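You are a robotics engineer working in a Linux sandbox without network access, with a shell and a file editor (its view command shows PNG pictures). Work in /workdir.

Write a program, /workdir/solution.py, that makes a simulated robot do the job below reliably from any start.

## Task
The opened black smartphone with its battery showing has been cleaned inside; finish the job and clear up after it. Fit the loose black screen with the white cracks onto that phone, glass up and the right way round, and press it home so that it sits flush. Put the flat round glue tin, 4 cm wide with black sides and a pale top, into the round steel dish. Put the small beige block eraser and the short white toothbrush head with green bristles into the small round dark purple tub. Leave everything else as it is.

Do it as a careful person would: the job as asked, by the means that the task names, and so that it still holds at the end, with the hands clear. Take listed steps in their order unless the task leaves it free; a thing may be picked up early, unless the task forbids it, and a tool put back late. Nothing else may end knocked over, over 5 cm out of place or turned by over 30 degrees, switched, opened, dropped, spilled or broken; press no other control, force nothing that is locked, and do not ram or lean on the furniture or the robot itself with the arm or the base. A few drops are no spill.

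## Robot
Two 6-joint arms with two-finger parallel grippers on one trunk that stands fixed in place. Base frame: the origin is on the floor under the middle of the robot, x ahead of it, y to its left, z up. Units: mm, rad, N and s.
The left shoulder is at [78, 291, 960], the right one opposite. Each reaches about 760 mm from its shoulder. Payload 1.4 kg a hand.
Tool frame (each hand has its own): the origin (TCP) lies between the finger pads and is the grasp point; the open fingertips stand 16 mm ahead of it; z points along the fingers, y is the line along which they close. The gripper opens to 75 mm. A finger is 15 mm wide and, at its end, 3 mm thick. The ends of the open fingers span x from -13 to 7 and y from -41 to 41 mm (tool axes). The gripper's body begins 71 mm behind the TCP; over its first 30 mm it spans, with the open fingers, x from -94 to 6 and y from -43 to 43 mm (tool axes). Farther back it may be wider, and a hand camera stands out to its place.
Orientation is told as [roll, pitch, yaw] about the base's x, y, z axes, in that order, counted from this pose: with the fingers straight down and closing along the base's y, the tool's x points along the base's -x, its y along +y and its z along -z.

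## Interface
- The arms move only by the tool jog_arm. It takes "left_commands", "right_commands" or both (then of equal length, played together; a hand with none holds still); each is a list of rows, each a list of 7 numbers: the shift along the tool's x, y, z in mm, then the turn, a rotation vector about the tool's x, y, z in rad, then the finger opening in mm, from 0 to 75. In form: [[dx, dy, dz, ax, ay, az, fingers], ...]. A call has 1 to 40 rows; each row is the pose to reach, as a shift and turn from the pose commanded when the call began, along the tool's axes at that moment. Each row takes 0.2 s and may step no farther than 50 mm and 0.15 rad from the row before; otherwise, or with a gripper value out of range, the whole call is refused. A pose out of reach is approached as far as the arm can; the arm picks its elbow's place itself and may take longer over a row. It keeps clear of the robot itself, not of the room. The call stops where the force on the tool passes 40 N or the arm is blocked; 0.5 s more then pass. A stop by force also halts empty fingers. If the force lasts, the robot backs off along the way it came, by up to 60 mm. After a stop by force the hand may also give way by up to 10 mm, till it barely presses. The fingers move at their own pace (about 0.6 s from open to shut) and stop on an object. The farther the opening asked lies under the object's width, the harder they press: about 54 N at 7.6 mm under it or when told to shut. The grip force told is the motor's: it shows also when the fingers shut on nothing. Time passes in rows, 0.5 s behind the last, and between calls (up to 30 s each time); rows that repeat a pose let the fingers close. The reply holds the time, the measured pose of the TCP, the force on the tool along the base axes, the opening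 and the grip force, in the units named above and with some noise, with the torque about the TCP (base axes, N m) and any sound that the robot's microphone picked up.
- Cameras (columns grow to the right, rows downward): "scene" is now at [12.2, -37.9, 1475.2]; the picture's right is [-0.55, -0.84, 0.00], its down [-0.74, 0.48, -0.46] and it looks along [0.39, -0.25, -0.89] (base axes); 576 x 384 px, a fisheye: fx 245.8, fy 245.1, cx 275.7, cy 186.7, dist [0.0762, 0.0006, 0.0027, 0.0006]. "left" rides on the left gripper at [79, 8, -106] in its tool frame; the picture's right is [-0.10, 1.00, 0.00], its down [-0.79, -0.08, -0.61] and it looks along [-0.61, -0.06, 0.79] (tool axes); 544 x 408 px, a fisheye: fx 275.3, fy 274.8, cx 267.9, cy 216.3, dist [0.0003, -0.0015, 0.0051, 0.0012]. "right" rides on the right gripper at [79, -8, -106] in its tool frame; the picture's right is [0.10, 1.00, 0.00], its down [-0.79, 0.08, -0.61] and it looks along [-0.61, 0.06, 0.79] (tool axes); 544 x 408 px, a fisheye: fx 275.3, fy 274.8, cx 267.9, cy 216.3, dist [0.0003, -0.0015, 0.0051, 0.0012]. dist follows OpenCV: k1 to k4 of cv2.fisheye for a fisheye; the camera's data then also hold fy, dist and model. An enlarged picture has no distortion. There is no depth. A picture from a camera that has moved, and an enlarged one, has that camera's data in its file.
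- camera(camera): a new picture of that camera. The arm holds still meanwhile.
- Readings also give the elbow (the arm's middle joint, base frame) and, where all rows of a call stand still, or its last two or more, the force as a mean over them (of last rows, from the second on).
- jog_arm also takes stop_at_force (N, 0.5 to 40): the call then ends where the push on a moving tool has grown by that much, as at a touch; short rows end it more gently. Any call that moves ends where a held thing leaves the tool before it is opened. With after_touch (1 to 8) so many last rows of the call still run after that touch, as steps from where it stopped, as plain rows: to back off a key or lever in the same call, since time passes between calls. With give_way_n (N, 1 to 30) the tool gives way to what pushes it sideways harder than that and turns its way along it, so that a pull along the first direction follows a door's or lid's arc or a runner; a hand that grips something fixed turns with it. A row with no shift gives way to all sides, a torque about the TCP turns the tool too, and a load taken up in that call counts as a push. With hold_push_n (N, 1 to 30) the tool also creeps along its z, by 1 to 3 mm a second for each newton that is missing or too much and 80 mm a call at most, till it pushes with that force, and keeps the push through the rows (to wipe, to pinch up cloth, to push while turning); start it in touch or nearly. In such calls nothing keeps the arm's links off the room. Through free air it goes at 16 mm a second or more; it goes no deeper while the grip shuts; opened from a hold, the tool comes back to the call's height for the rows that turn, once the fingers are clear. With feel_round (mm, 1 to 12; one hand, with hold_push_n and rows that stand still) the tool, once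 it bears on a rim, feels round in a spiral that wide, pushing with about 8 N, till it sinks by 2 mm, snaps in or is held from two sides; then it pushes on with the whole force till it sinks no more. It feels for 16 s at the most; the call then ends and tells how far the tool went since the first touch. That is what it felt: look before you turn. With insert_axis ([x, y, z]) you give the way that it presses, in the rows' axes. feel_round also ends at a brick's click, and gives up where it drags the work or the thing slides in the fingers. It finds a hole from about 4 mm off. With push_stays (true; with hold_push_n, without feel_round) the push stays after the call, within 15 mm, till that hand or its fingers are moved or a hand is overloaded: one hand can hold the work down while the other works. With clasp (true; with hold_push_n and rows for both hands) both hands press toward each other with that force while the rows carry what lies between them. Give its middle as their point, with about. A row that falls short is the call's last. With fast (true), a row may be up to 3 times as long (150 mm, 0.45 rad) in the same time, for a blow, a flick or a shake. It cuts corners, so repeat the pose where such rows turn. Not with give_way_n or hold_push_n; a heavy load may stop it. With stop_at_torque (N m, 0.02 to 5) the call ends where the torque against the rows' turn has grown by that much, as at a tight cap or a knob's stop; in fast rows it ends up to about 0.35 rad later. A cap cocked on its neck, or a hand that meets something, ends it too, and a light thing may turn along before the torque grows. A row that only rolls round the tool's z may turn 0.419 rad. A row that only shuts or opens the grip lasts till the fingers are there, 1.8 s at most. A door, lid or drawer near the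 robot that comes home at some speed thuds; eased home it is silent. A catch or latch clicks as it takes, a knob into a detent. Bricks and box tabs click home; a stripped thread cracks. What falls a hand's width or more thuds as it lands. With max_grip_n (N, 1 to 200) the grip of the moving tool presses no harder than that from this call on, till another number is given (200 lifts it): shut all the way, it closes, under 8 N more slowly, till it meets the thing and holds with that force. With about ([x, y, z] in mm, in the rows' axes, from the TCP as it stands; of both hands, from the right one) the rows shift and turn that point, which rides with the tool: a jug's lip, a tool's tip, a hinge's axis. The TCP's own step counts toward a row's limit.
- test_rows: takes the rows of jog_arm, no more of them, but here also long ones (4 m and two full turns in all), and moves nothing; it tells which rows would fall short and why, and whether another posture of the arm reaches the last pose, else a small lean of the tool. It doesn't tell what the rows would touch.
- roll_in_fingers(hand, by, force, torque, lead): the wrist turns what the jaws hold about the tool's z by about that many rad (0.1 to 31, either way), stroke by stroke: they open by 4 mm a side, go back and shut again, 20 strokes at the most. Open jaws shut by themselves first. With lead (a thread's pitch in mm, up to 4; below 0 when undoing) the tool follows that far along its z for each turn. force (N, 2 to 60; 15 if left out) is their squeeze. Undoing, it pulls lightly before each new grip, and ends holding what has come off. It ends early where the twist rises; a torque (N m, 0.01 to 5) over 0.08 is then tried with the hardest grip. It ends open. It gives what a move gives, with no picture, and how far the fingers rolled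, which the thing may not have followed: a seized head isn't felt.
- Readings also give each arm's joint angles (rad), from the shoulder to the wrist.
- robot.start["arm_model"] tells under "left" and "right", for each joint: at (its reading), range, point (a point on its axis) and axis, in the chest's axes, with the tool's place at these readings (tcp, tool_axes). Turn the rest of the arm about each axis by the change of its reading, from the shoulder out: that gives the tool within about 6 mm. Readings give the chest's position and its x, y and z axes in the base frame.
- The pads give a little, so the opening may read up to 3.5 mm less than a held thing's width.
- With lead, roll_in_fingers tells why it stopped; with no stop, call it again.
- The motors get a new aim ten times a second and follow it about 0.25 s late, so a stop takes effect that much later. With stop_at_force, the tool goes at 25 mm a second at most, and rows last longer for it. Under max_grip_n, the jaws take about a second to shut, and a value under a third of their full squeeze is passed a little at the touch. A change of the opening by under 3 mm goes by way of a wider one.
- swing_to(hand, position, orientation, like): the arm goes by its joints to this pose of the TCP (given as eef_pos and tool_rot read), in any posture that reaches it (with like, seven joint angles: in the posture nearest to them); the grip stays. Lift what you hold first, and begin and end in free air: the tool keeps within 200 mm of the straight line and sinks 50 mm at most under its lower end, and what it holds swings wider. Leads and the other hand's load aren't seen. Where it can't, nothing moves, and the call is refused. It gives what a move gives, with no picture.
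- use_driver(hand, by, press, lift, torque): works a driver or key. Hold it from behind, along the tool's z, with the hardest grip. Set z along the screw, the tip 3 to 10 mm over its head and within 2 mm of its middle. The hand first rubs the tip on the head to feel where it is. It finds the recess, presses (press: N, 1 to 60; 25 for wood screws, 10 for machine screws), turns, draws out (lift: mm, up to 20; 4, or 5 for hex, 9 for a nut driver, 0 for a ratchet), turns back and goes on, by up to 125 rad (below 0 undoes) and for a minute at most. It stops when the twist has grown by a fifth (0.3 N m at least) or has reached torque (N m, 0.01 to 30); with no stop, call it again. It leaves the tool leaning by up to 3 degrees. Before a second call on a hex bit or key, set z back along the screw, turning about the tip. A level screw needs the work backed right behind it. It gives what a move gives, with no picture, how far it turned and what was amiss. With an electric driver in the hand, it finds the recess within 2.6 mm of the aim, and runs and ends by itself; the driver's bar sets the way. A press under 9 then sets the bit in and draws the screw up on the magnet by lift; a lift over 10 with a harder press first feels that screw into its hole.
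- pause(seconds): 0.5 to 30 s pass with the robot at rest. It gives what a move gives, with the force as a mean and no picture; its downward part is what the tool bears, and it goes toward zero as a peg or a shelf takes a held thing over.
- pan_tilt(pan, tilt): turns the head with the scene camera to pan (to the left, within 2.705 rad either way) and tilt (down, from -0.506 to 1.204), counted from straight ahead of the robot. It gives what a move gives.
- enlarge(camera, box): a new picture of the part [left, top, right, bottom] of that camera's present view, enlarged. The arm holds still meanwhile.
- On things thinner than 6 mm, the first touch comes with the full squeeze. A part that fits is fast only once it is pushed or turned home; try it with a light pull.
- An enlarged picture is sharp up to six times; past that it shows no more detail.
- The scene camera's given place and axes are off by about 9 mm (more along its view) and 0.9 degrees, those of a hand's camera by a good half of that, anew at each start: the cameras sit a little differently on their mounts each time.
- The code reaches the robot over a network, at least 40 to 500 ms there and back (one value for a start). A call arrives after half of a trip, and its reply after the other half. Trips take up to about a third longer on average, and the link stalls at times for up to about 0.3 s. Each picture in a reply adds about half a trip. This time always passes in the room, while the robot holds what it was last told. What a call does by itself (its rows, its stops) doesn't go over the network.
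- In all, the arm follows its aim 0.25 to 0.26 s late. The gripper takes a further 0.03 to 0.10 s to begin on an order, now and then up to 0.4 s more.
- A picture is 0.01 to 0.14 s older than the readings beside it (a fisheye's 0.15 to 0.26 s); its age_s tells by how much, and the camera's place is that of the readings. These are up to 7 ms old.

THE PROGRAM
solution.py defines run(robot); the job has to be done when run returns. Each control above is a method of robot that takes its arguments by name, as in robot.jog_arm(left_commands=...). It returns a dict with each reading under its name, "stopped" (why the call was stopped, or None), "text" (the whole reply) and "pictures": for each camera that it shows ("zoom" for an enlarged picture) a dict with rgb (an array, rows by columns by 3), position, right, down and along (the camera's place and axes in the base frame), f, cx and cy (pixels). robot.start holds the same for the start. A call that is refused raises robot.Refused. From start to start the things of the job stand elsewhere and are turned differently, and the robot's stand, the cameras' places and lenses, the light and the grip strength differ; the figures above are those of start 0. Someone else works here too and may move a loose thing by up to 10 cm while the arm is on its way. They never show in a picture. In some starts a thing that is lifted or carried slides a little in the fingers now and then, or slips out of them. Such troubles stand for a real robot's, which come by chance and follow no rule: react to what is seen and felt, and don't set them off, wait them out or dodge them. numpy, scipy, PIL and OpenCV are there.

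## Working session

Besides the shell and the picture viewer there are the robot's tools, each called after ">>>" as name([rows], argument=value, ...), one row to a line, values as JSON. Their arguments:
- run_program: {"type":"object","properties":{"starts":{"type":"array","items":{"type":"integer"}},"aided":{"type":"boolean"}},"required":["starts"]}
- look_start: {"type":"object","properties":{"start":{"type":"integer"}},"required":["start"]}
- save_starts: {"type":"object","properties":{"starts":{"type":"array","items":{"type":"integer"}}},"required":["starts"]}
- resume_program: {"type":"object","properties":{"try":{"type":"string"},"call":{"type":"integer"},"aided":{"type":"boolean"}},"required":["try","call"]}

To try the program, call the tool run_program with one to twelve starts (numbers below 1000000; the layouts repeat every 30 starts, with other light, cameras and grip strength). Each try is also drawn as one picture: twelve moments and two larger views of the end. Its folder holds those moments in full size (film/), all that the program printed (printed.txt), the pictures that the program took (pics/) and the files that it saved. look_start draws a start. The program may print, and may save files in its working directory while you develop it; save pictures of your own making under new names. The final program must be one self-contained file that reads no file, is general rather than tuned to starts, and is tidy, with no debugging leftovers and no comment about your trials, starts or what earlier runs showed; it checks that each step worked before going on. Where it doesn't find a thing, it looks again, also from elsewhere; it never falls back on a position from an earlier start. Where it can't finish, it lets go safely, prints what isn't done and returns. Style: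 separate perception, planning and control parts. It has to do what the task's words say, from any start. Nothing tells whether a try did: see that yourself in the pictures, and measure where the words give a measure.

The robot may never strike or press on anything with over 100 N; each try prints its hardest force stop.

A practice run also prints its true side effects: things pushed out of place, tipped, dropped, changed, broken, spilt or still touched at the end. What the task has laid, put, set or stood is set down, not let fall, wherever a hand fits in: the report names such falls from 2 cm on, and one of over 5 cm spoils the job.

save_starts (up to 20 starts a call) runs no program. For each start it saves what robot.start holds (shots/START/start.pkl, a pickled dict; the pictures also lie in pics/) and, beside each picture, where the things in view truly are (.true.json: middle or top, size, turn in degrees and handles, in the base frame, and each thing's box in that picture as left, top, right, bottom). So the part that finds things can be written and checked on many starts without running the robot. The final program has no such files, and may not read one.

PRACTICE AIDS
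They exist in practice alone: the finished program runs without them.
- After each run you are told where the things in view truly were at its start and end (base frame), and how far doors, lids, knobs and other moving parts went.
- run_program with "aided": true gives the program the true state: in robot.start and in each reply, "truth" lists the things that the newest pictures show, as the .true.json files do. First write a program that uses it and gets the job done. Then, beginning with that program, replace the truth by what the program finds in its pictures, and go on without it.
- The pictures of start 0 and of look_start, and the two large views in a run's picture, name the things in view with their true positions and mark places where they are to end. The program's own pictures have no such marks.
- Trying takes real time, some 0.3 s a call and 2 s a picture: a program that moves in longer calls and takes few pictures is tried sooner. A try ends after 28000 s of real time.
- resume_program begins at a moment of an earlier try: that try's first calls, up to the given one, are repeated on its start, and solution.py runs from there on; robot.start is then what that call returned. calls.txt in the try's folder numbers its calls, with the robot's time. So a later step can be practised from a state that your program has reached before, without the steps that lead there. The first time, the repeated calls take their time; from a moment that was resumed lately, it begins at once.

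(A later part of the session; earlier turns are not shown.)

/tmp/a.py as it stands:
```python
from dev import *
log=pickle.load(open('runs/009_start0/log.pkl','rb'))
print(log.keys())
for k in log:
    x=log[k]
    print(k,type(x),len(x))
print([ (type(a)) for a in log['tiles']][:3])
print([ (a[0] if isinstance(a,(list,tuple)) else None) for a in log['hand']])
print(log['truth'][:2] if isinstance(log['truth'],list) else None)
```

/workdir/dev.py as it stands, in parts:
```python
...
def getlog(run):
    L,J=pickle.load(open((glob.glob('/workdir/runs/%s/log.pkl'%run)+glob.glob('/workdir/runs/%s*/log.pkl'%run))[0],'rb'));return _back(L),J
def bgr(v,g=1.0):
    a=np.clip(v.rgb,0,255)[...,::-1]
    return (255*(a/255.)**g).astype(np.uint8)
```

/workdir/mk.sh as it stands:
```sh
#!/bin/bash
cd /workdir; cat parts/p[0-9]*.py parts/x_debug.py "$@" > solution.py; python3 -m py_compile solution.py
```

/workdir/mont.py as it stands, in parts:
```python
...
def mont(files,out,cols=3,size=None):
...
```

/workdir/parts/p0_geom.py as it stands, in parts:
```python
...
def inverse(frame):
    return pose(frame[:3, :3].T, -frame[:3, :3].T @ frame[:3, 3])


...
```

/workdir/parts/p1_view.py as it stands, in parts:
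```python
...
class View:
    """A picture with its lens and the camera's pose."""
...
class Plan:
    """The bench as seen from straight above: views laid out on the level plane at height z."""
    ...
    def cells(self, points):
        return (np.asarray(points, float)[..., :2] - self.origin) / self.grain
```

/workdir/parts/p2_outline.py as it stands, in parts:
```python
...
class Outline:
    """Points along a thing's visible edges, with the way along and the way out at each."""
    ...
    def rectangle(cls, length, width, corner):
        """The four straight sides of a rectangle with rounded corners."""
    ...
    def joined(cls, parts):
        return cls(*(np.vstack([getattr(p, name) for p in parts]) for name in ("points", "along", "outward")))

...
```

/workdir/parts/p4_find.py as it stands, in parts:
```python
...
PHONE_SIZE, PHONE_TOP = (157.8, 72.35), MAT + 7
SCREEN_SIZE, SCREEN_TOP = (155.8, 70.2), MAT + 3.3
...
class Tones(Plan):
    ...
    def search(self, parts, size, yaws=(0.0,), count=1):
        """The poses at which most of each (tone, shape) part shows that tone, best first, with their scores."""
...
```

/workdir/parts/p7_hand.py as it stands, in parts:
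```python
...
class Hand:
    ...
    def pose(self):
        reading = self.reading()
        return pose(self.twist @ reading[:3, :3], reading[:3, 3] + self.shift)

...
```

```bash
cd /workdir; cat parts/p7*.py parts/x_debug.py
```

```text
# ======================================================================
# Control: one hand
# ======================================================================

OPEN = 75.0


class Halted(Exception):
    """A move ended early, because something was in the way or a held thing was lost."""


class Hand:
    """Moves one hand in the map's frame, making up for its joints' friction and its readings' errors."""

    SLACK = np.array([3.0, 12.0, 2.0, 1.0, 3.0, 5.0]) / 1000
    PARKED = np.array([0.0, -0.35, 1.40, 1.35, np.pi / 2, 0.0])

    def __init__(self, robot, side):
        self.robot, self.side = robot, side
        self.arm = Arm(robot.start, side)
        self.reply = robot.start
        self.opening = OPEN
        self.snaps = 0
        self.command, self.aim_known = self.joints(), True
        self.sag = np.zeros(6)
        self.shift, self.twist = np.zeros(3), np.eye(3)
        self.mount = inverse(self.reading()) @ View(robot.start["pictures"][side]).pose

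    def reading(self):
        rotation = Rotation.from_euler("xyz", self.reply[self.side + "_tool_rot"]).as_matrix() @ DOWN
        return pose(rotation, self.reply[self.side + "_eef_pos"])

    def joints(self):
        return self.arm.solve(self.reading(), np.array(self.reply[self.side + "_joint angles"])[self.arm.used])[0]

    def width(self):
        return self.reply[self.side + "_width"]

    def pose(self):
        reading = self.reading()
        return pose(self.twist @ reading[:3, :3], reading[:3, 3] + self.shift)

    def as_read(self, goal):
        return pose(self.twist.T @ goal[:3, :3], goal[:3, 3] - self.shift)

    def is_at(self, true_pose):
        """Takes note of where the tool has been seen to be."""
        reading = self.reading()
        self.shift = true_pose[:3, 3] - reading[:3, 3]
        self.twist = true_pose[:3, :3] @ reading[:3, :3].T

    def _play(self, commands, **options):
        """Sends joint commands as rows, one for each."""
        for first in range(0, len(commands), 40):
            part = commands[first:first + 40]
            origin = inverse(self.arm.forward(self.command))
            frames = [origin @ self.arm.forward(joints) for joints in part]
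            rows = [[*map(float, f[:3, 3]), *map(float, turn_vector(f[:3, :3])), float(self.opening)] for f in frames]
            self.reply = self.robot.jog_arm(**{self.side + "_commands": rows}, **options)
            self.command = part[-1]
            self.snaps += "heard: snap" in self.reply["text"]
            TRACE(self)  #dbg
            if self.reply["stopped"]:
                self.command, self.aim_known = self.joints() + self.sag, False
                raise Halted(str(self.reply["stopped"]))

    def _follow(self, path, learn=0.3, rest=3):
        """Runs along joint angles, leading each joint by its slack in the way that it turns, and lets them come to rest."""
        start = self.joints()
        way, commands = np.zeros(6), []
        for before, joints in zip([start] + path, path):
            way = np.clip(way + (joints - before) / 0.003, -1, 1)
            commands.append(np.clip(joints + self.sag + way * self.SLACK, *self.arm.limits.T))
        self._play(self._in_rows(commands) + commands[-1:] * rest)
        self.sag += learn * np.clip(path[-1] - self.joints(), -0.01, 0.01)

    def _in_rows(self, commands):
        """Fills in commands so that no row steps too far."""
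        rows = []
        for before, after in zip([self.command] + commands, commands):
            gap = inverse(self.arm.forward(before)) @ self.arm.forward(after)
            count = int(max(np.linalg.norm(gap[:3, 3]) / 42, np.linalg.norm(turn_vector(gap[:3, :3])) / 0.125)) + 1
            rows += [before + (after - before) * (i + 1) / count for i in range(count)]
        return rows

    @staticmethod
    def _eased(count):
        return (1 - np.cos(np.pi * np.arange(1, count + 1) / count)) / 2

    def move(self, *goals, pace=25.0, learn=0.3, tolerance=15.0):
        """Goes straight from pose to pose, at about pace mm a row."""
        frames = [self.reading()] + [self.as_read(goal) for goal in goals]
        marks = np.cumsum([0] + [distance(a, b) + 1e-6 for a, b in zip(frames, frames[1:])])
        path, joints = [], self.joints()
        for mark in marks[-1] * self._eased(int(marks[-1] / pace) + 2):
            leg = min(np.searchsorted(marks, mark), len(goals)) - 1
            part = (mark - marks[leg]) / (marks[leg + 1] - marks[leg])
            joints, short = self.arm.solve(between(frames[leg], frames[leg + 1], part), joints)
            if short > tolerance:
                raise Halted("out of reach")
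            path.append(joints)
        self._follow(path, learn)

    def rise(self, height, pace=8.0):
        self.move(raised(self.pose(), height), pace=pace, learn=0, tolerance=np.inf)

    def miss(self, goal):
        """How far the tool is from a pose, as a shift and turn in the goal's axes."""
        gap = inverse(goal) @ self.pose()
        return np.r_[gap[:3, 3], turn_vector(gap[:3, :3])]

    def nudge(self, goal, learn=0.2, rows=1):
        """One small step towards a pose; the shoulder, which moves in jerks, is left still where that will do."""
        joints, goal = self.joints(), self.as_read(goal)
        frame, jacobian = self.arm.jacobian(joints, 60)
        miss = np.r_[goal[:3, 3] - frame[:3, 3], 60 * turn_vector(goal[:3, :3] @ frame[:3, :3].T)]
        change = np.linalg.solve(jacobian.T @ jacobian + np.eye(6), jacobian.T @ miss)
        if abs(change[1]) < 0.008:
            jacobian[:, 1] = 0
            change = np.linalg.solve(jacobian.T @ jacobian + 100 * np.eye(6), jacobian.T @ miss)
        self._follow([joints + change * (i + 1) / rows for i in range(rows)], learn, rest=2)

    def settle(self, goal, within=1.0, pace=25.0, tries=8):
        """Goes to a pose and corrects till the readings agree with it, within so many mm along each axis."""
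        if np.linalg.norm(self.miss(goal) * [1, 1, 1, 150, 150, 150]) > 7:
            self.move(goal, pace=pace)
        for _ in range(tries):
            miss = np.abs(self.miss(goal))
            if np.all(miss[:3] < within) and np.all(miss[3:] < np.mean(within) / 60):
                return
            self.nudge(goal)

    def swing(self, *postures):
        """Goes by the joints through postures, in free air."""
        path, start = [], self.joints()
        for posture in postures:
            count = int(np.abs(posture - start).max() / 0.06) + 2
            path += [start + (posture - start) * part for part in self._eased(count)]
            start = posture
        self._follow(path)

    def fingers(self, opening, force=None, rows=3):
        self.opening = opening
        self._play([self.command] * rows, **({} if force is None else {"max_grip_n": force}))

    def park(self):
        """Draws the hand up and back to its shoulder, then turns the arm straight ahead."""
        self.swing(np.r_[self.joints()[0], self.PARKED[1:]], self.PARKED)
        self.shift, self.twist = np.zeros(3), np.eye(3)
        if not self.aim_known:
            goal = self.arm.forward(self.PARKED)
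            self.reply = self.robot.swing_to(hand=self.side, position=goal[:3, 3].tolist(),
                                             orientation=Rotation.from_matrix(goal[:3, :3] @ DOWN).as_euler("xyz").tolist())
            self.command, self.aim_known, self.sag = self.PARKED, True, np.zeros(6)

    def withdraw(self):
        """Rises straight out of the work and parks."""
        height = MAT + 90 - self.pose()[2, 3]
        if height > 0:
            self.rise(height, pace=14)
        self.park()

    def reach_out(self, goal):
        """Leaves the parked posture for a pose above the bench."""
        joints = self.arm.solve(self.as_read(goal))[0]
        self.swing(np.r_[joints[0], self.PARKED[1:]], joints)

    def picture(self, held=()):
        """A picture without the gripper and the thing whose corners, in the tool's axes, are given."""
        return self._placed(self.robot.camera(camera=self.side)["pictures"][self.side], held)

    def enlarged(self, wide, points, held=()):
        """An enlarged picture of the part of a wide view that shows some points."""
        view = self._placed(enlarge(self.robot, self.side, wide, points, 12), held)
        view.pose = wide.pose.copy()
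        return view

    def _placed(self, picture, held):
        view = View(picture)
        view.pose = self.pose() @ self.mount
        blank_gripper(view, self.mount, self.width())
        if len(held):
            blank(view, apply(inverse(self.mount), held), 1)
        return view

    def calibrate(self):
        """Finds where the camera sits on the hand from the outline of its fingers."""
        sightings = []
        for opening in (36.0, OPEN):
            self.fingers(opening, rows=4)
            view = View(self.robot.enlarge(camera=self.side, box=[150, 130, 390, 370])["pictures"]["zoom"])
            view.pose = self.mount
            sightings.append((view, finger_outline(opening)))
        spread = np.array([5, 5, 5, 0.007, 0.007, 0.007])
        tool, share = fit_outline(sightings, np.eye(4), spread, (14, 8, 4, 2, 1), brightness)
        self.mount = inverse(tool) @ self.mount
        KEEP('fing', self.side, sightings, share)  #dbg
        return share


def enlarge(robot, camera, wide, points, margin):
    pixels = wide.project(points)
    height, width = wide.usable.shape
    half = min(np.ptp(pixels, axis=0).max() / 2 + margin, height / 2)
    u, v = np.clip((pixels.min(axis=0) + pixels.max(axis=0)) / 2, half, [width - half, height - half])
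    box = [int(u - half), int(v - half), int(u + half), int(v + half)]
    return robot.enlarge(camera=camera, box=box)["pictures"]["zoom"]


import pickle
np.set_printoptions(precision=2,suppress=True,linewidth=200)
LOG=[];JOINTS=[]
def _plain(a):
    if isinstance(a,View): return {'_view':{k:(v.copy() if hasattr(v,'copy') else v) for k,v in a.__dict__.items()}}
    if isinstance(a,(list,tuple)): return [_plain(x) for x in a]
    if isinstance(a,dict): return {k:_plain(x) for k,x in a.items()}
    if isinstance(a,np.ndarray): return a.copy()
    if isinstance(a,(str,int,float,bool,type(None),np.generic)): return a
    return None
def KEEP(*a):
    LOG.append(_plain(a))
def TRACE(h):
    r=h.reply
    JOINTS.append((h.side,h.command.copy(),h.joints(),h.sag.copy(),r[h.side+'_ft_force'],np.array(r[h.side+'_joint angles'])[h.arm.used],h.reading(),h.arm.forward(h.command),r[h.side+'_wrist_torque']))
    extra=[l for l in r['text'].split('\n') if not l.startswith(('clock','left_','right_','chest','head pan')) and 'joints allow' not in l]
    if extra or r['stopped']: SAY('!!',r['clock'],r['stopped'],extra)
def DUMP():
    pickle.dump((LOG,JOINTS),open('log.pkl','wb'))
def six(T): return np.r_[T[:3,3],np.degrees(turn_vector(T[:3,:3]))]
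def truth(r,*names):
    return [(t['name'][-6:],t.get('centre'),t.get('yaw'),t.get('tilt'),t.get('foot_top_z')) for t in r.get('truth',[]) if t['name'] in names]

NAMES={'phone':'cracked phone','screen':'cracked screen','tin':'UV glue tin','eraser':'rubber eraser','brush':'toothbrush head','tub':'screw tub','dish':'steel parts dish'}
LINES=[]
def SAY(*a):
    LINES.append(' '.join(str(np.round(x,1)) if isinstance(x,np.ndarray) else str(x) for x in a))
def TR(h,*names):
    r=h.reply
    if 'truth' not in r: return ''
    t1=[]
    if not all(any(x['name']==NAMES[n] for x in r['truth']) for n in names): t1=h.robot.camera(camera='scene').get('truth',[])
    t={x['name']:x for x in list(h.reply.get('truth',[]))+list(t1)}
    return ' '.join('%s=%s'%(n,(t[NAMES[n]].get('centre'),t[NAMES[n]].get('yaw'),t[NAMES[n]].get('tilt'),t[NAMES[n]].get('foot_top_z')) if NAMES[n] in t else None) for n in names).replace('.0','')
def SURVEY(s):
    SAY('SURVEY',*['%s %s'%(n,np.round(np.r_[F[:3,3],np.degrees(yaw_of(F))]).astype(int)) for n,F in s.things.items()])
    SAY('  scores',*[('%s %.2f'%(k[1],k[3]) if k[0]=='find' else 'slab %s %.2f/%.2f'%tuple(k[1:])) for k in LOG[max(i for i,k in enumerate(LOG) if k[0]=='tiles'):] if k[0] in('find','slab')])
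_run=run
def run(robot):
    try: _run(robot)
    finally:
        DUMP();open('say.txt','w').write('\n'.join(LINES)+'\n')
```

```bash
cd /workdir; cat parts/p8*.py
```

```text
# ======================================================================
# Control: the job
# ======================================================================

class Head:
    """Takes sharp overview pictures of the bench."""

    SPOTS = [(x, y, MAT) for x in (400, 620) for y in (-200, 0, 200)]

    def __init__(self, robot):
        self.robot = robot
        self.wide, self.levelled = None, False

    def aim(self, pan):
        self.robot.pan_tilt(pan=pan, tilt=1.0)
        self.wide = View(self.robot.camera(camera="scene")["pictures"]["scene"])

    def correct(self, change):
        self.wide.pose = change @ self.wide.pose

    def survey(self):
        views = [View(enlarge(self.robot, "scene", self.wide, [spot], 50)) for spot in self.SPOTS]
        for view in views:
            view.pose = self.wide.pose
        phone = None if self.levelled else find_slabs(views, Survey.CENTRE, Survey.HALF, 12).get("phone")
        if phone is not None:
            self.correct(laid_flat(phone, PHONE_TOP) @ inverse(phone))
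            self.levelled = True
        for view in views:
            view.pose = self.wide.pose
        KEEP('tiles', views)  #dbg
        survey = Survey(views)
        SURVEY(survey)  #dbg
        return survey


def sight(hand, survey, name, held=()):
    """Looks at a thing with a hand's camera, learns where the hand truly is, and tells the thing's pose."""
    view = hand.picture(held)
    agreeing = survey.map.locate(view)
    if agreeing >= 12:
        hand.is_at(view.pose @ inverse(hand.mount))
    else:
        view.pose = hand.pose() @ hand.mount
    mapped = survey.things[name]
    span, noise = SIGHTING[name]
    seen = find(name, [view], mapped[:3, 3], span, (0, -4, 4, -8, 8) if name == "tin" else (0,))
    KEEP('sight', name, view, hand.pose(), mapped, seen, held, hand.mount)  #dbg
    if seen is None:
        raise Halted(f"the {name} is not where it was")
    frame, mismatch = triangulate(mapped, survey.eye, seen, view.pose[:3, 3], noise)
    SAY('sight', name, 'n', agreeing, 'd', frame[:3, 3] - mapped[:3, 3], 'mis', round(mismatch, 1), 'shift', hand.shift)  #dbg
    if mismatch > 8:
        raise Halted(f"the {name} has moved")
    return frame


SIGHTING = {"tin": (50, (0.8, 0.8)), "eraser": (40, (0.5, 0.5)), "brush": (55, (2.5, 0.5)),
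            "tub": (65, (1.2, 1.2)), "dish": (105, (1.5, 1.5))}


class Stowing:
    """One try at putting a small thing into its holder."""

    def __init__(self, hand, item, plan, survey, obstacles):
        self.hand, self.item, self.plan, self.survey, self.obstacles = hand, item, plan, survey, obstacles
        self.held, self.taken_at = None, None

    def run(self):
        self.take()
        try:
            self.put()
        except Halted:
            if self.holding():
                self.put_back()
            raise

    def holding(self):
        return -4.5 < self.hand.width() - self.item.width < 8

    def grip(self, frame, height=0.0):
        return raised(grip_pose(self.item, frame, self.plan.hold, self.plan.grip_yaw, self.plan.grip_tilt), height)

    def take(self):
        hand, item = self.hand, self.item
        hand.opening = item.opening
        hover = look_height(self.plan.grip_tilt)
        hand.reach_out(self.grip(self.survey.things[item.name], hover + 44))
        frame = sight(hand, self.survey, item.name)
        hand.move(self.grip(frame, hover), pace=12)
        frame = sight(hand, self.survey, item.name)
        hand.settle(self.grip(frame, item.depth + 5), 1.5, pace=8)
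        hand.move(self.grip(frame), pace=5, learn=0)
        hand.settle(self.grip(frame), 1.2, tries=4)
        KEEP('grasp', item.name, hand.picture(), hand.pose(), frame)  #dbg
        SAY('at grip', hand.miss(self.grip(frame))[:3], 'toe', apply(hand.pose(), TOE), TR(hand, item.name))  #dbg
        hand.fingers(0, force=20, rows=6)
        SAY('width', hand.width(), TR(hand, item.name))  #dbg
        if not self.holding():
            hand.fingers(item.opening)
            raise Halted(f"the fingers missed the {item.name}")
        self.taken_at = hand.pose()
        self.held = apply(inverse(hand.pose()) @ frame, item.body)
        self.held[:, 1] -= self.held[:, 1].mean()

    def carry(self, goal):
        """Carries the thing low over the bench to a place above a pose."""
        points = np.vstack([gripper_points(self.item.width), self.held])
        self.hand.move(*self.obstacles.way(self.hand.pose(), goal, points), pace=18)
        if not self.holding():
            raise Halted(f"the {self.item.name} has slipped out")

    def put(self):
        hand, item = self.hand, self.item
        holder = self.survey.things[item.holder]
        height = holder[2, 3] + 8 - apply(holder @ self.plan.release, self.held)[:, 2].min()
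        self.carry(raised(holder @ self.plan.release, height))
        SAY('carried', apply(hand.pose(), self.held).mean(0), TR(hand, item.name))  #dbg
        release = sight(hand, self.survey, item.holder, self.held) @ self.plan.release
        SAY('sighted', apply(hand.pose(), self.held).mean(0), TR(hand, item.holder))  #dbg
        hand.settle(raised(release, height - 3), 1.5, pace=8, tries=3)
        hand.move(release, pace=6, learn=0)
        KEEP('release', item.name, hand.picture(), hand.pose(), self.held)  #dbg
        SAY('lowered', hand.miss(release)[:3], apply(hand.pose(), self.held).mean(0), 'low', apply(hand.pose(), self.held)[:, 2].min(), TR(hand, item.name, item.holder))  #dbg
        self.let_go()
        SAY('let go', TR(hand, item.name, item.holder))  #dbg

    def put_back(self):
        self.carry(self.taken_at)
        self.hand.move(raised(self.taken_at, 2), pace=5, learn=0)
        self.let_go()

    def let_go(self):
        self.hand.fingers(self.hand.width() + SPARE_OPENING, rows=4)


class Fitting:
    """One try at laying the screen on the phone and pressing it home."""

    def __init__(self, hand, end, tilt, survey):
        self.hand, self.tilt, self.survey = hand, tilt, survey
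        self.phone, self.screen = survey.things["phone"] @ end, survey.things["screen"] @ end
        self.held = None

    def run(self):
        self.take()
        self.lay()
        self.press()

    def over(self, frame, height, along=0.0, across=0.0):
        return over(frame, height, along, across, self.tilt)

    def holding(self):
        return 66 < self.hand.width() < 70.6

    def see(self, frame, outline, spread, reaches, by_map=False, held=()):
        """Looks at the phone or the screen; tells its pose and the share of its outline that was found."""
        hand = self.hand
        wide = hand.picture(held)
        if by_map and self.survey.map.locate(wide) >= 12:
            hand.is_at(wide.pose @ inverse(hand.mount))
        wide.pose = hand.pose() @ hand.mount
        views = [wide, hand.enlarged(wide, corners(frame, PHONE_SIZE), held)]
        seen, share = fit_outline([(view, outline) for view in views], frame, np.array(spread), reaches, cyanness)
        KEEP('see', views, hand.pose(), frame, seen, share, self.held, hand.mount)  #dbg
        SAY('see', round(share, 2), six(inverse(frame) @ seen), 'at', six(seen))  #dbg
        return seen, share

    def see_screen(self, by_map=False):
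        self.screen, share = self.see(self.screen, SCREEN_OUTLINE, [5, 5, 4, 0.015, 0.012, 0.05], (6, 3, 1.5, 1), by_map)
        if share < 0.45:
            raise Halted("the screen is not where it was")

    def see_phone(self):
        self.phone, share = self.see(self.phone, PHONE_OUTLINE, [5, 5, 5, 0.03, 0.03, 0.05], (8, 4, 1.5, 1), True,
                                     corners(self.held, (160, 73)))
        if share < 0.6:
            raise Halted("the phone is not where it was")

    def see_held(self):
        """Finds how the screen sits in the fingers."""
        if not self.holding():
            raise Halted("the screen has slipped out")
        seen, _ = self.see(self.hand.pose() @ self.held, SCREEN_OUTLINE, [5, 2, 2, 0.03, 0.06, 0.03], (5, 3, 2, 1))
        self.held = inverse(self.hand.pose()) @ seen
        SAY('held', six(pose(DOWN) @ self.held), TR(self.hand, 'phone', 'screen'))  #dbg

    def take(self):
        hand = self.hand
        hand.opening = 64.0
        hand.reach_out(self.over(self.screen, 60, 20))
        self.see_screen(by_map=True)
        for _ in range(3):
            hand.settle(self.over(self.screen, 6.5), 1.0, pace=10)
            self.see_screen()
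            miss = np.abs(hand.miss(self.over(self.screen, 6.5)))
            if miss[1] < 1.2 and miss[3:].max() < 0.012:
                break
        for height in (2.7, 0.7, -0.3):
            hand.nudge(self.over(self.screen, height), 0, 2)
        SAY('on glass', hand.miss(self.over(self.screen, 0))[:3])  #dbg
        hand.fingers(OPEN)
        self.see_screen()
        for height in (-3.3, -5.3, -6.3):
            hand.nudge(self.over(self.screen, height), 0, 2)
        SAY('on mat', hand.miss(self.over(self.screen, 0))[:3], TR(hand, 'phone', 'screen'))  #dbg
        hand.fingers(55, force=20, rows=6)
        SAY('width', hand.width(), TR(hand, 'phone', 'screen'))  #dbg
        if not self.holding():
            hand.fingers(OPEN)
            raise Halted("the fingers missed the screen")
        self.held = inverse(hand.pose()) @ self.screen
        self.held[1:3, 3] = 0, 12
        hand.rise(20, pace=4)

    def lay(self):
        hand = self.hand
        self.see_held()
        self.see_phone()
        above = lambda height: self.phone @ pose(None, (0, 0, height)) @ inverse(self.held)
        for height in (12, 6):
            hand.settle(above(height), 0.7, pace=10)
            KEEP('above', hand.picture(), hand.pose(), self.held, self.phone)  #dbg
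        for height in (3, 1):
            hand.nudge(above(height), 0, 2)
        SAY('down', six(inverse(self.phone) @ hand.pose() @ self.held), TR(hand, 'phone', 'screen'))  #dbg
        hand.fingers(OPEN, rows=4)
        self.held = None
        hand.rise(12, pace=4)
        KEEP('laid', (w := hand.picture()), hand.enlarged(w, corners(self.phone, PHONE_SIZE)), hand.pose(), self.phone)  #dbg
        SAY('laid', TR(hand, 'phone', 'screen'))  #dbg

    def press(self):
        """Presses the middle of the glass; the soft arm turns each mm of aim beyond it into about a newton."""
        hand = self.hand
        hand.fingers(30.0)
        for depth in (7, 14):
            hand.move(self.over(self.phone, -depth), pace=3, learn=0)
            SAY('pressed', hand.snaps, hand.miss(self.over(self.phone, 2))[:3], hand.reply[hand.side + '_ft_force'], TR(hand, 'phone', 'screen'))  #dbg
            if hand.snaps:
                break


class Job:
    def __init__(self, robot):
        self.head = Head(robot)
        self.hands = {side: Hand(robot, side) for side in ("left", "right")}
        self.arms = {side: hand.arm for side, hand in self.hands.items()}
        self.survey = None

    def prepare(self):
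        for hand in self.hands.values():
            drawn_back = hand.pose()
            drawn_back[0, 3] = min(drawn_back[0, 3], 200)
            hand.move(drawn_back)
            hand.park()
            share = hand.calibrate()
            SAY('calib', share, hand.mount[:3, 3])  #dbg
        self.head.aim(0.0)
        self.survey = self.head.survey()

    def attempt(self, hand, action):
        """Runs one try of a step, clears the bench's view and looks at the outcome."""
        try:
            action.run()
        except Halted as reason:
            print("Starting over:", reason)
            SAY('HALTED', reason)  #dbg
        self.head.correct(pose(None, -0.8 * hand.shift * [1, 1, 0]))
        hand.withdraw()
        self.survey = self.head.survey()

    def fit_screen(self):
        for _ in range(3):
            if not {"phone", "screen"} <= set(self.survey.things):
                return False
            side, end, tilt = plan_fitting(self.arms, self.survey.things["screen"], self.survey.things["phone"])
            SAY('PLAN screen', side, tilt)  #dbg
            self.attempt(self.hands[side], Fitting(self.hands[side], end, tilt, self.survey))
            if self.hands[side].snaps:
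                return True
        return False

    def stow(self, item):
        tried = []
        for _ in range(3):
            if self.survey.holds(item.holder, item.name):
                return True
            if not {item.name, item.holder} <= set(self.survey.things):
                return False
            obstacles = Obstacles(self.survey, item.name)
            plan = plan_transfer(self.arms, item, self.survey, obstacles, tried)
            tried.append(plan)
            SAY('PLAN', item.name, plan and (plan.side, round(plan.grip_yaw, 2), plan.grip_tilt))  #dbg
            if plan is None:
                return False
            self.attempt(self.hands[plan.side], Stowing(self.hands[plan.side], item, plan, self.survey, obstacles))
        return self.survey.holds(item.holder, item.name)


def run(robot):
    job = Job(robot)
    job.prepare()
    undone = [] if job.fit_screen() else ["the screen is not pressed home on the phone"]
    undone += [f"the {item.name} is not in the {item.holder}" for item in ITEMS if not job.stow(item)]
    print("Not done: " + "; ".join(undone) if undone else "The job is done.")
```

```bash
cd /workdir; cat parts/e8.py; echo ----; cat a.py; echo ----; cat b.py; ls runs | tail -30; cat runs/023_start3/say.txt; nproc
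```

```text
def _run(robot):
    job=Job(robot);job.prepare()
    S=job.survey;c=S.things['phone'][:3,3]
    rng=np.random.default_rng(1)
    for side,hand in job.hands.items():
        first=True;n=0
        while n<16:
            p=c+[rng.uniform(-60,200),rng.uniform(-120,140),rng.uniform(85,120)]
            f=pose(None,p);tilt=rng.uniform(0,.8)
            g=pose(pointing(outward(hand.arm,f)+rng.uniform(-.7,.7),tilt),p)
            q,short=hand.arm.solve(g)
            if short>1 or q[2]<0.55 or hand.arm.ease(g)<0.1: continue
            n+=1
            if first: hand.reach_out(g);first=False
            else: hand.swing(q)
            hand._play([hand.command]*2)
            pic=robot.camera(camera=side)['pictures'][side]
            KEEP('cal',side,hand._placed(pic,()),View(pic).pose,hand.reading(),hand.joints(),hand.mount,hand.command)
        hand.park()
----
from dev import *
L,J=getlog('023_start2')
for i in range(len(J)-7,len(J)):
    side,cmd,q,sag,f,qr,rd,fw,tq=J[i]
    print(i,'cmd',cmd.round(2),'read',qr.round(2),rd[:3,3].round(),f)
----
from dev import *
out=pickle.load(open('v/cal.pkl','rb'))
C=pose(None,(500,0,763))
sp=np.r_[0.012,0.012,0.006,0.06,0.04,0.05,13,9,6,0.008,0.012,0.008]
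rng=np.random.default_rng(0)
R={1:[],2:[],4:[],'raw':[]}
for (s,side),D in out.items():
    start=pickle.load(open('shots/%d/start.pkl'%s,'rb'));A=Arm(start,side)
    def res(x,D):
        r=[]
        for d in D:
            T=C@step(x[6:])@inverse(C)@A.forward(d['q']+x[:6]);G=d['cam']@inverse(d['mount'])
            r.append(np.r_[G[:3,3]-T[:3,3],np.degrees(turn_vector(G[:3,:3]@T[:3,:3].T))])
        return np.array(r)
    f=least_squares(lambda x:np.r_[(res(x,D)/[1.3,1.3,1,.3,.3,.3]).ravel(),x/sp],np.zeros(12),x_scale=sp);print(s,side,np.degrees(f.x[:6]).round(1),f.x[6:9].round(1),np.degrees(f.x[9:]).round(1))
    for k in (1,2,4):
        for rep in range(8):
            idx=rng.permutation(len(D));tr=[D[i] for i in idx[:k]];te=[D[i] for i in idx[k:]]
            f=least_squares(lambda x:np.r_[(res(x,tr)/[1.3,1.3,1,.3,.3,.3]).ravel(),x/sp],np.zeros(12),x_scale=sp)
            R[k].append(res(f.x,te))
            if k==1: R['raw'].append(res(np.zeros(12),te)-res(np.zeros(12),tr))
for k,v in R.items(): v=np.vstack(v);print(k,'rms',np.sqrt((v**2).mean(0)).round(2),'max',np.abs(v).max(0).round(1))
for s in (11,13,2):
    L,J=getlog('024_start%d'%s)
    tiles=[k[1] for k in L if k[0]=='tiles'][0];S=Survey(tiles)
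    E=[];E2=[]
    for side in ('left','right'):
        for k,d in zip([k for k in L if k[0]=='cal' and k[1]==side],out[(s,side)]):
            v=k[2];v.pose=d['cam'];P=S.things['phone']
            if v.sees(v.project(corners(P,PHONE_SIZE))).all():
                o=box_outline(P,v.pose[:3,3],*PHONE_SIZE,0,11);e=apply(inverse(P),v.pose[:3,3])
                o.points[np.sum((e-o.points)*o.outward,1)>0,2]=-5
                f,sh=fit_outline([(v,o)],P,np.array([6,6,8,.003,.003,.03]),(4,2,1),cyanness)
                if sh>.6:E.append(f[:3,3]-P[:3,3])
            T=S.things['tin']
            if v.sees(v.project(corners(T,(50,50)))).all():
                f=find('tin',[v],T[:3,3],40,(0,-3,3))
                if f is not None:
                    t,m=triangulate(T,S.eye,f,v.pose[:3,3],(.8,.8))
                    if m<3:E2.append(t[:3,3]-T[:3,3])
    print(s,'phone',len(E),np.median(E,0),np.std(E,0),'tin',len(E2),np.median(E2,0),np.std(E2,0))
010_start0
011_start0
012_start0
013_start0
014_start0
015_start0
016_start0
017_start0
018_start0
019_start0
020_start0
021_start0
022_start1
022_start5
022_start8
023_start10
023_start11
023_start12
023_start13
023_start14
023_start15
023_start2
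023_start28
023_start3
023_start6
023_start7
023_start9
024_start11
024_start13
024_start2
calib 0.9111747851002865 [  77.3    9.6 -103.3]
calib 0.8895027624309392 [  90.7  -12.8 -113. ]
SURVEY screen [394 -42 766  89] phone [470 -45 770  87] tin [474  93 774   0] eraser [597 -57 772   0] brush [530  95 766 -42] tub [393  85 797   0] dish [666  36 812   0]
  scores slab screen 0.85/0.99 slab phone 0.70/1.00 tin 0.87 eraser 0.74 brush 0.87 tub 0.61 dish 0.43
PLAN screen right 0.0
see 0.68 [-0.5 -1.7 -3.1  0.6  0.2 -0.1] at [395.6 -42.7 762.8   0.2   0.7  88.9]
see 0.71 [ 1.1  1.3  0.   0.6  0.4 -0.1] at [394.3 -41.6 762.9   0.4   1.4  88.8]
see 0.71 [0.7 0.8 0.3 0.  0.2 0.2] at [393.6 -40.9 763.2   0.2   1.6  88.9]
on glass [ 0.5 -0.2 -0.7]
see 0.71 [ 0.4  0.4  0.3 -0.1  0.1  0.1] at [393.2 -40.5 763.5   0.    1.6  89. ]
on mat [1.2 0.3 3.4] phone=([461, -44, 766], -93, 0, [763, 770]) screen=([383, -40, 765], -92, 1, [763, 767])
width 69.2 phone=([461, -44, 766], -93, 0, [763, 770]) screen=([383, -40, 765], -92, 1, [763, 767])
see 0.64 [ 0.1 -0.1 -0.   0.   0.1 -0. ] at [392.7 -42.7 778.7  -0.1   2.5  88.8]
held [  1.1  -0.1 -12.    0.2   0.3  -0.1] phone=([461, -44, 766], -93, 0, [763, 770]) screen=([382, -41, 779], -92, 2, [776, 782])
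see 0.98 [-1.2 -0.4 -0.4 -0.3  0.   0.3] at [470.5 -46.6 769.5  -0.4  -0.1  87.5]
down [ 0.8 -1.4  4.1 -0.2 -0.4  0. ] phone=([461, -44, 766], -93, 0, [763, 770]) screen=([461, -42, 776], -93, 1, [773, 779])
laid phone=([461, -44, 766], -93, 0, [763, 770]) screen=([461, -42, 771], -93, 0, [770, 772])
!! 111.8 None ['heard: snap']
pressed 1 [ 0.6 -0.8  4.8] [4.2, 3.7, 2.4] phone=([461, -44, 766], -93, 0, [763, 770]) screen=([461, -44, 771], -93, 0, [770, 772])
SURVEY screen [459 -44 779  88] tin [465  94 774   0] eraser [588 -56 772   0] brush [521  96 766 -42] tub [383  86 797   0] dish [657  36 812   0]
  scores slab screen 0.80/1.00 tin 0.76 eraser 0.74 brush 0.87 tub 0.61 dish 0.43
PLAN tin ('right', np.float64(0.77), 0.5)
sight tin n 120 d [ 1.1  0.  -0.7] mis 0.8 shift [ 0.6 -1.7 -2.9]
sight tin n 49 d [ 2.5  0.9 -5.4] mis 1.0 shift [ 1.2 -0.3 -8.4]
at grip [-0.9 -0.2 -0.4] toe [467.8  95.2 760.9] tin=([465, 95, 768], -90, 0, [763, 774])
width 40.6 tin=([466, 93, 768], -90, 0, [763, 774])
carried [640.4  25.2 828. ] tin=([639, 25, 834], -105, 16, [821, 848])
sight dish n 80 d [ 3. -3.  0.] mis 2.8 shift [ 1.7  0.4 -1.3]
sighted [640.4  26.  834.9] dish=([658, 35, 791], -90, 0, [770, 812])
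lowered [-0.8 -0.2 -0.3] [647.2  25.5 796.8] low 785.5346541835494 tin=([645, 23, 796], -105, 18, [782, 810]) dish=([658, 35, 791], -90, 0, [770, 812])
let go tin=([645, 23, 790], -106, 0, [784, 795]) dish=([658, 35, 791], -90, 0, [770, 812])
SURVEY screen [457 -45 779  88] tin [666  24 774   0] eraser [586 -57 772   0] brush [519  95 766 -42] tub [382  86 797   0] dish [656  36 812   0]
  scores slab screen 0.80/1.00 tin 0.52 eraser 0.74 brush 0.85 tub 0.61 dish 0.42
holds eraser 0.0
PLAN eraser ('right', np.float64(0.43), 0.5)
sight eraser n 127 d [-1.8  0.2  2.4] mis 0.2 shift [ 2.6 -1.4 -1.9]
sight eraser n 100 d [-2.9  0.3  3.9] mis 0.5 shift [ 1.9 -1.3 -1.1]
at grip [-0.8 -0.1  0.1] toe [584.2 -56.1 770.3] eraser=([581, -55, 773], -90, 7, [767, 779])
width 26.3 eraser=([583, -57, 772], -87, 6, [767, 778])
carried [380.8  81.5 811.5] eraser=([383, 82, 810], -63, 16, [803, 818])
sight tub n 36 d [ 1.4  0.  -4. ] mis 0.7 shift [ 2.3 -0.5 -7.5]
sighted [381.5  82.2 805.1] tub=([384, 88, 781], -78, 2, [763, 798])
lowered [-0.3 -0.8 -0.1] [382.5  83.5 777.9] low 769.595574056458 eraser=([382, 84, 783], -61, 16, [775, 791]) tub=([384, 88, 781], -78, 2, [763, 798])
let go eraser=([381, 83, 773], -61, 2, [768, 778]) tub=([384, 88, 781], -78, 2, [763, 798])
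SURVEY screen [455 -44 779  88] tin [663  26 774   0] eraser [381  81 772   0] brush [517  96 766 -42] tub [380  86 797   0] dish [656  36 812   0]
  scores slab screen 0.79/1.00 tin 0.50 eraser 0.52 brush 0.86 tub 0.63 dish 0.42
holds eraser 0.141
holds brush 0.0
PLAN brush ('left', 0, 0.5)
sight brush n 95 d [ 2.7 -1.6 -0.9] mis 1.1 shift [-3.4 -3.9  2. ]
sight brush n 53 d [ 2.7 -2.7  0.7] mis 1.7 shift [-3.5 -0.6  6.1]
at grip [-1.1 -0.1 -2.6] toe [518.2  94.3 766.5] brush=([523, 94, 769], -43, 0, [763, 776])
width 9.2 brush=([526, 93, 769], -43, 1, [763, 776])
carried [368.6  88.8 824.9] brush=([380, 87, 817], -11, 28, [797, 837])
sight tub n 54 d [-0.7 -0.  -0.3] mis 0.7 shift [-4.5 -3.4 -0.1]
sighted [367.9  86.1 818.4] tub=([383, 88, 781], -78, 2, [763, 798])
lowered [-0.2 -0.4 -0.2] [367.   88.  795.1] low 773.2724785076615 brush=([378, 87, 793], -12, 30, [772, 815]) tub=([383, 88, 781], -78, 2, [763, 798])
let go brush=([378, 90, 791], -11, 33, [769, 813]) tub=([383, 88, 781], -78, 2, [763, 798])
SURVEY screen [459 -41 778  88] tin [666  27 774   0] brush [384  94 766 -18] tub [383  89 797   0] dish [657  39 812   0]
  scores slab screen 0.81/1.00 tin 0.56 eraser 0.14 brush 0.43 tub 0.59 dish 0.42
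holds brush 0.091
2
```

View /workdir/start0/pics/000_scene.png

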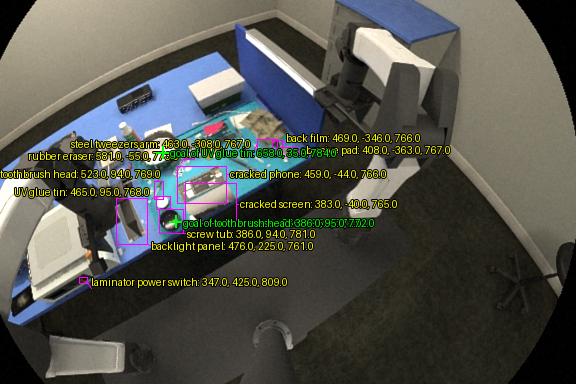

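```bash
cd /workdir; ./mk.sh; cat > a.py <<'E'
from dev import *
L,J=getlog('023_start3')
T=[k[1] for k in L if k[0]=='tiles']
ims=[]
for t in (T[0],T[-1]):
    P=Plan(t,(530,10),(210,190),768,0.5)
    im=np.clip(P.rgb,0,255).astype(np.uint8)[...,::-1]
    ims.append(np.ascontiguousarray(im.transpose(1,0,2)[::-1,::-1]))
cv2.imwrite('v/m.png',np.hstack(ims))
E
python3 a.py; cat mont.py; ls runs/023_start3; head -c 1500 runs/023_start3/printed.txt
```

```text
import sys,cv2,numpy as np
def mont(files,out,cols=3,size=None):
    ims=[cv2.imread(f) if isinstance(f,str) else f for f in files]
    if size: ims=[cv2.resize(i,(size,int(size*i.shape[0]/i.shape[1])),interpolation=cv2.INTER_AREA if size<i.shape[1] else cv2.INTER_CUBIC) for i in ims]
    h=max(i.shape[0] for i in ims);w=max(i.shape[1] for i in ims)
    rows=(len(ims)+cols-1)//cols
    M=np.zeros((rows*h,cols*w,3),np.uint8)
    for k,i in enumerate(ims):
        if i.ndim==2:i=cv2.cvtColor(i,cv2.COLOR_GRAY2BGR)
        M[k//cols*h:k//cols*h+i.shape[0],k%cols*w:k%cols*w+i.shape[1]]=i
    cv2.imwrite(out,M)
if __name__=='__main__':
    mont(sys.argv[4:],sys.argv[1],int(sys.argv[2]),int(sys.argv[3]) or None)
calls.txt
film
film.png
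log.pkl
pics
printed.txt
say.txt
solution.py
The job is done.
```

View /workdir/v/m.png

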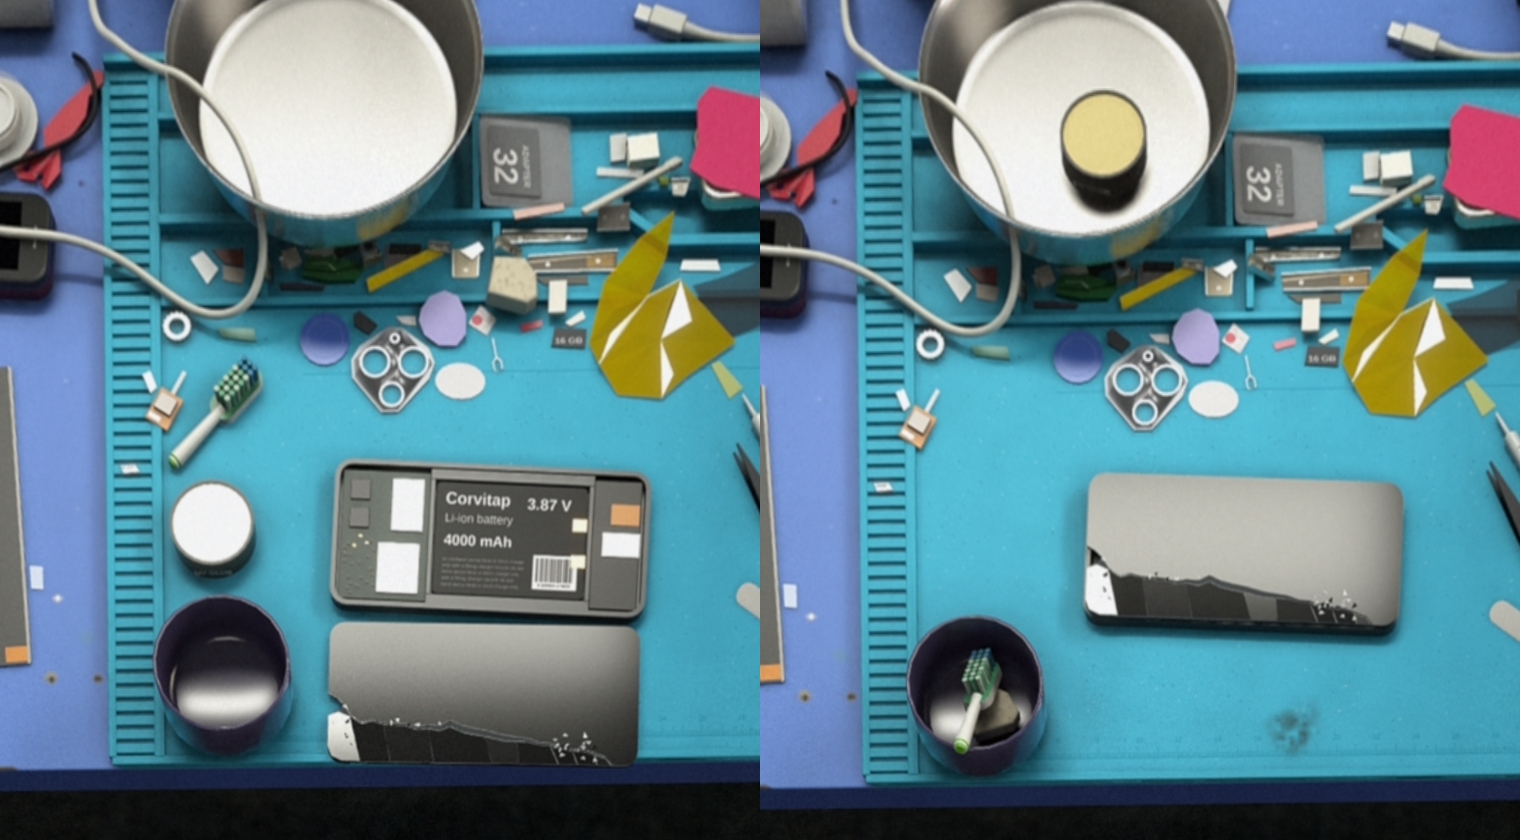

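```bash
cd /workdir
cat > a.py <<'E'
from dev import *
ims=[]
for s in (3,9,14):
    L,J=getlog('023_start%d'%s)
    se=[k for k in L if k[0]=='see'];ab=[k for k in L if k[0]=='above']
    i=[n for n,k in enumerate(se) if k[6] is not None][0]
    k=[k for k in se if k[6] is not None]
    ims+= [bgr(k[-1][1][0]),bgr(ab[-2][1]),bgr(ab[-1][1])]
mont(ims,'v/m.png',3)
E
python3 a.py
```

```text
(no output)
```

View /workdir/v/m.png

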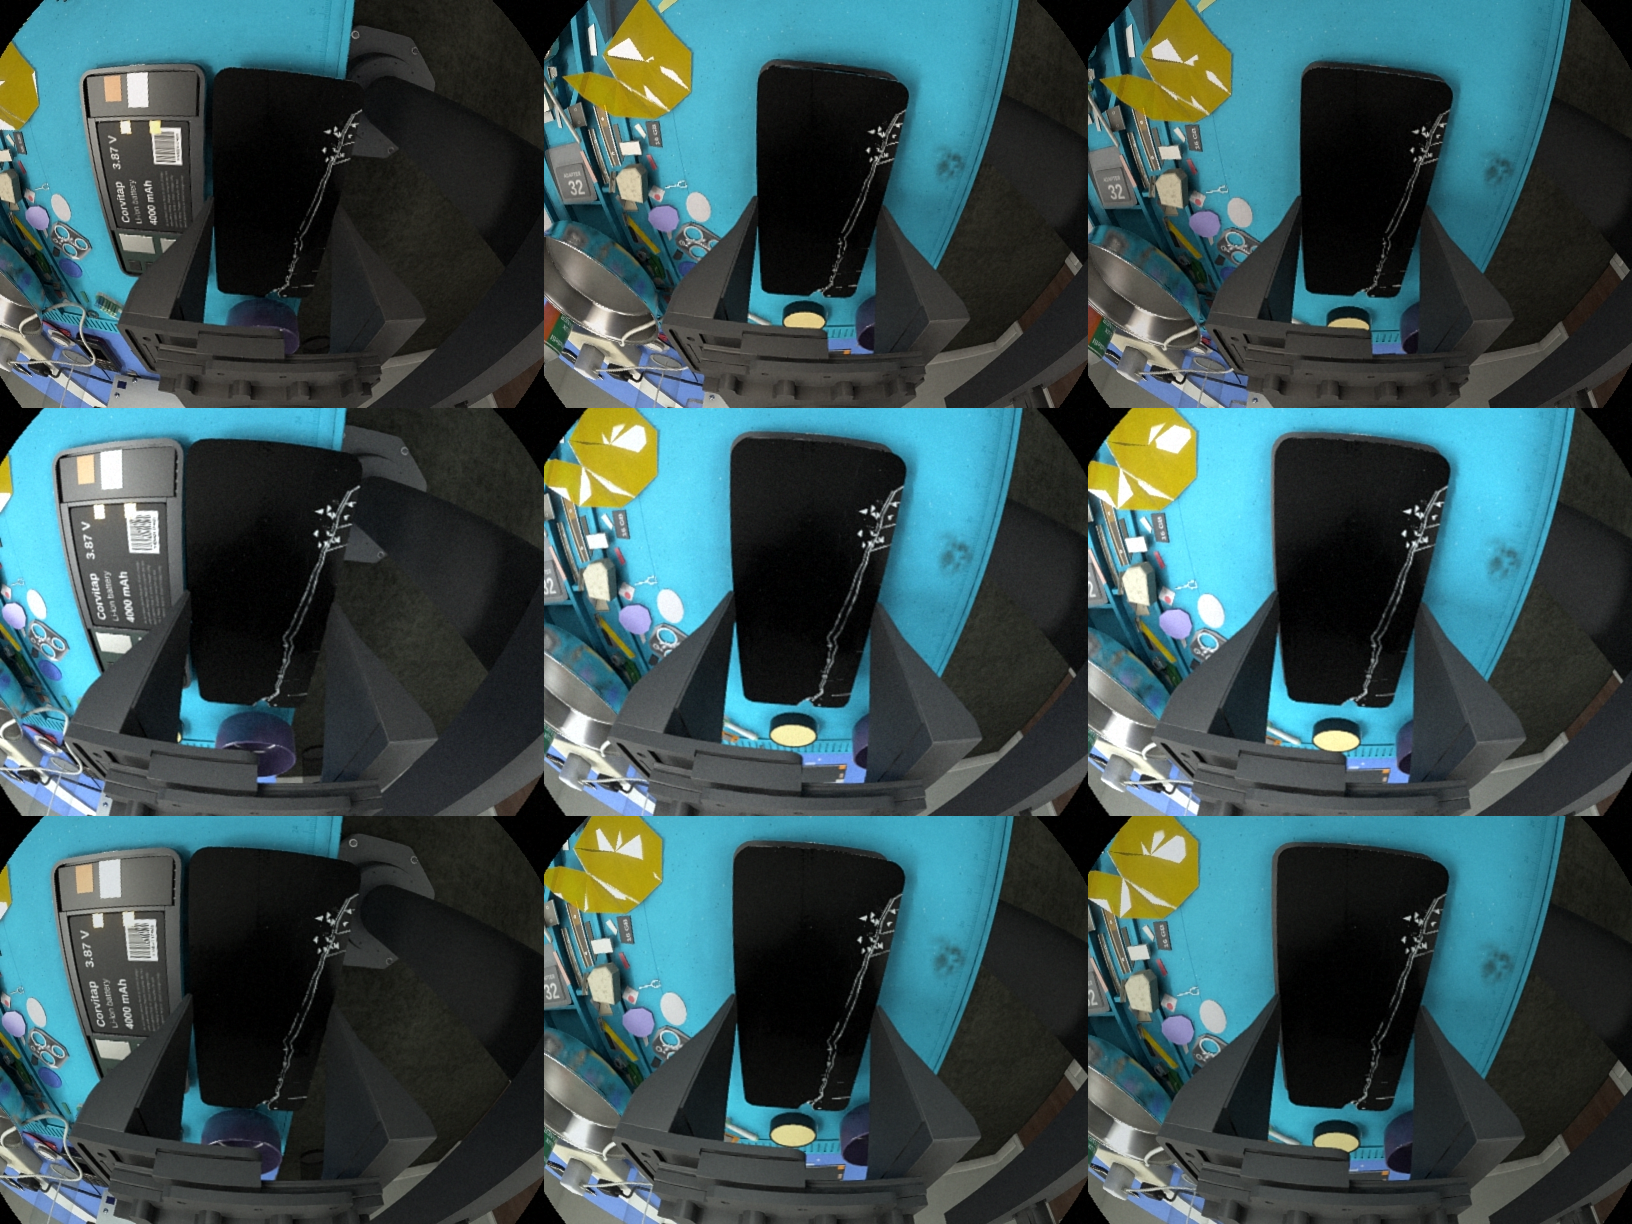

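```bash
cd /workdir; cat > a.py <<'E'
from dev import *
def rounded(L,W,r):
    parts=[Outline.rectangle(L,W,r)]
    ang=np.linspace(0,np.pi/2,16)[1:-1]
    for a in (1,-1):
        for b in (1,-1):
            out=np.c_[a*np.cos(ang),b*np.sin(ang),0*ang]
            parts.append(Outline(out*r+[a*(L/2-r),b*(W/2-r),0],out[:,[1,0,2]]*[-1,1,0],out))
    return Outline.joined(parts)
ims=[]
for s in (3,9,14,6):
    L,J=getlog('023_start%d'%s)
    se=[k for k in L if k[0]=='see']
    k=[k for k in se if k[6] is not None]
    for name,kk,size in (('screen',k[0],SCREEN_SIZE),('phone',k[1],PHONE_SIZE)):
        v=kk[1][1];F=kk[4]
        P=Plan([v],(0,0),(1,1),0,1)
        v.usable[:]=1
        v2=View.__new__(View);v2.__dict__.update(v.__dict__);v2.pose=inverse(F)@v.pose
        e=v2.pose[:3,3];sg=np.sign(e[0])
        P=Plan([v2],(sg*68,0),(15,42),0,0.1)
        im=(255*(np.clip(P.rgb,0,255)/255)**.6).astype(np.uint8)[...,::-1].copy()
        for r,c in ((7,(0,0,255)),(9,(0,255,255)),(11,(255,0,255))):
            for u,w in P.cells(rounded(*size,r).points): cv2.circle(im,(int(u),int(w)),1,c,-1)
        ims.append(im)
mont(ims,'v/m.png',8)
E
python3 a.py
```

```text
(no output)
```

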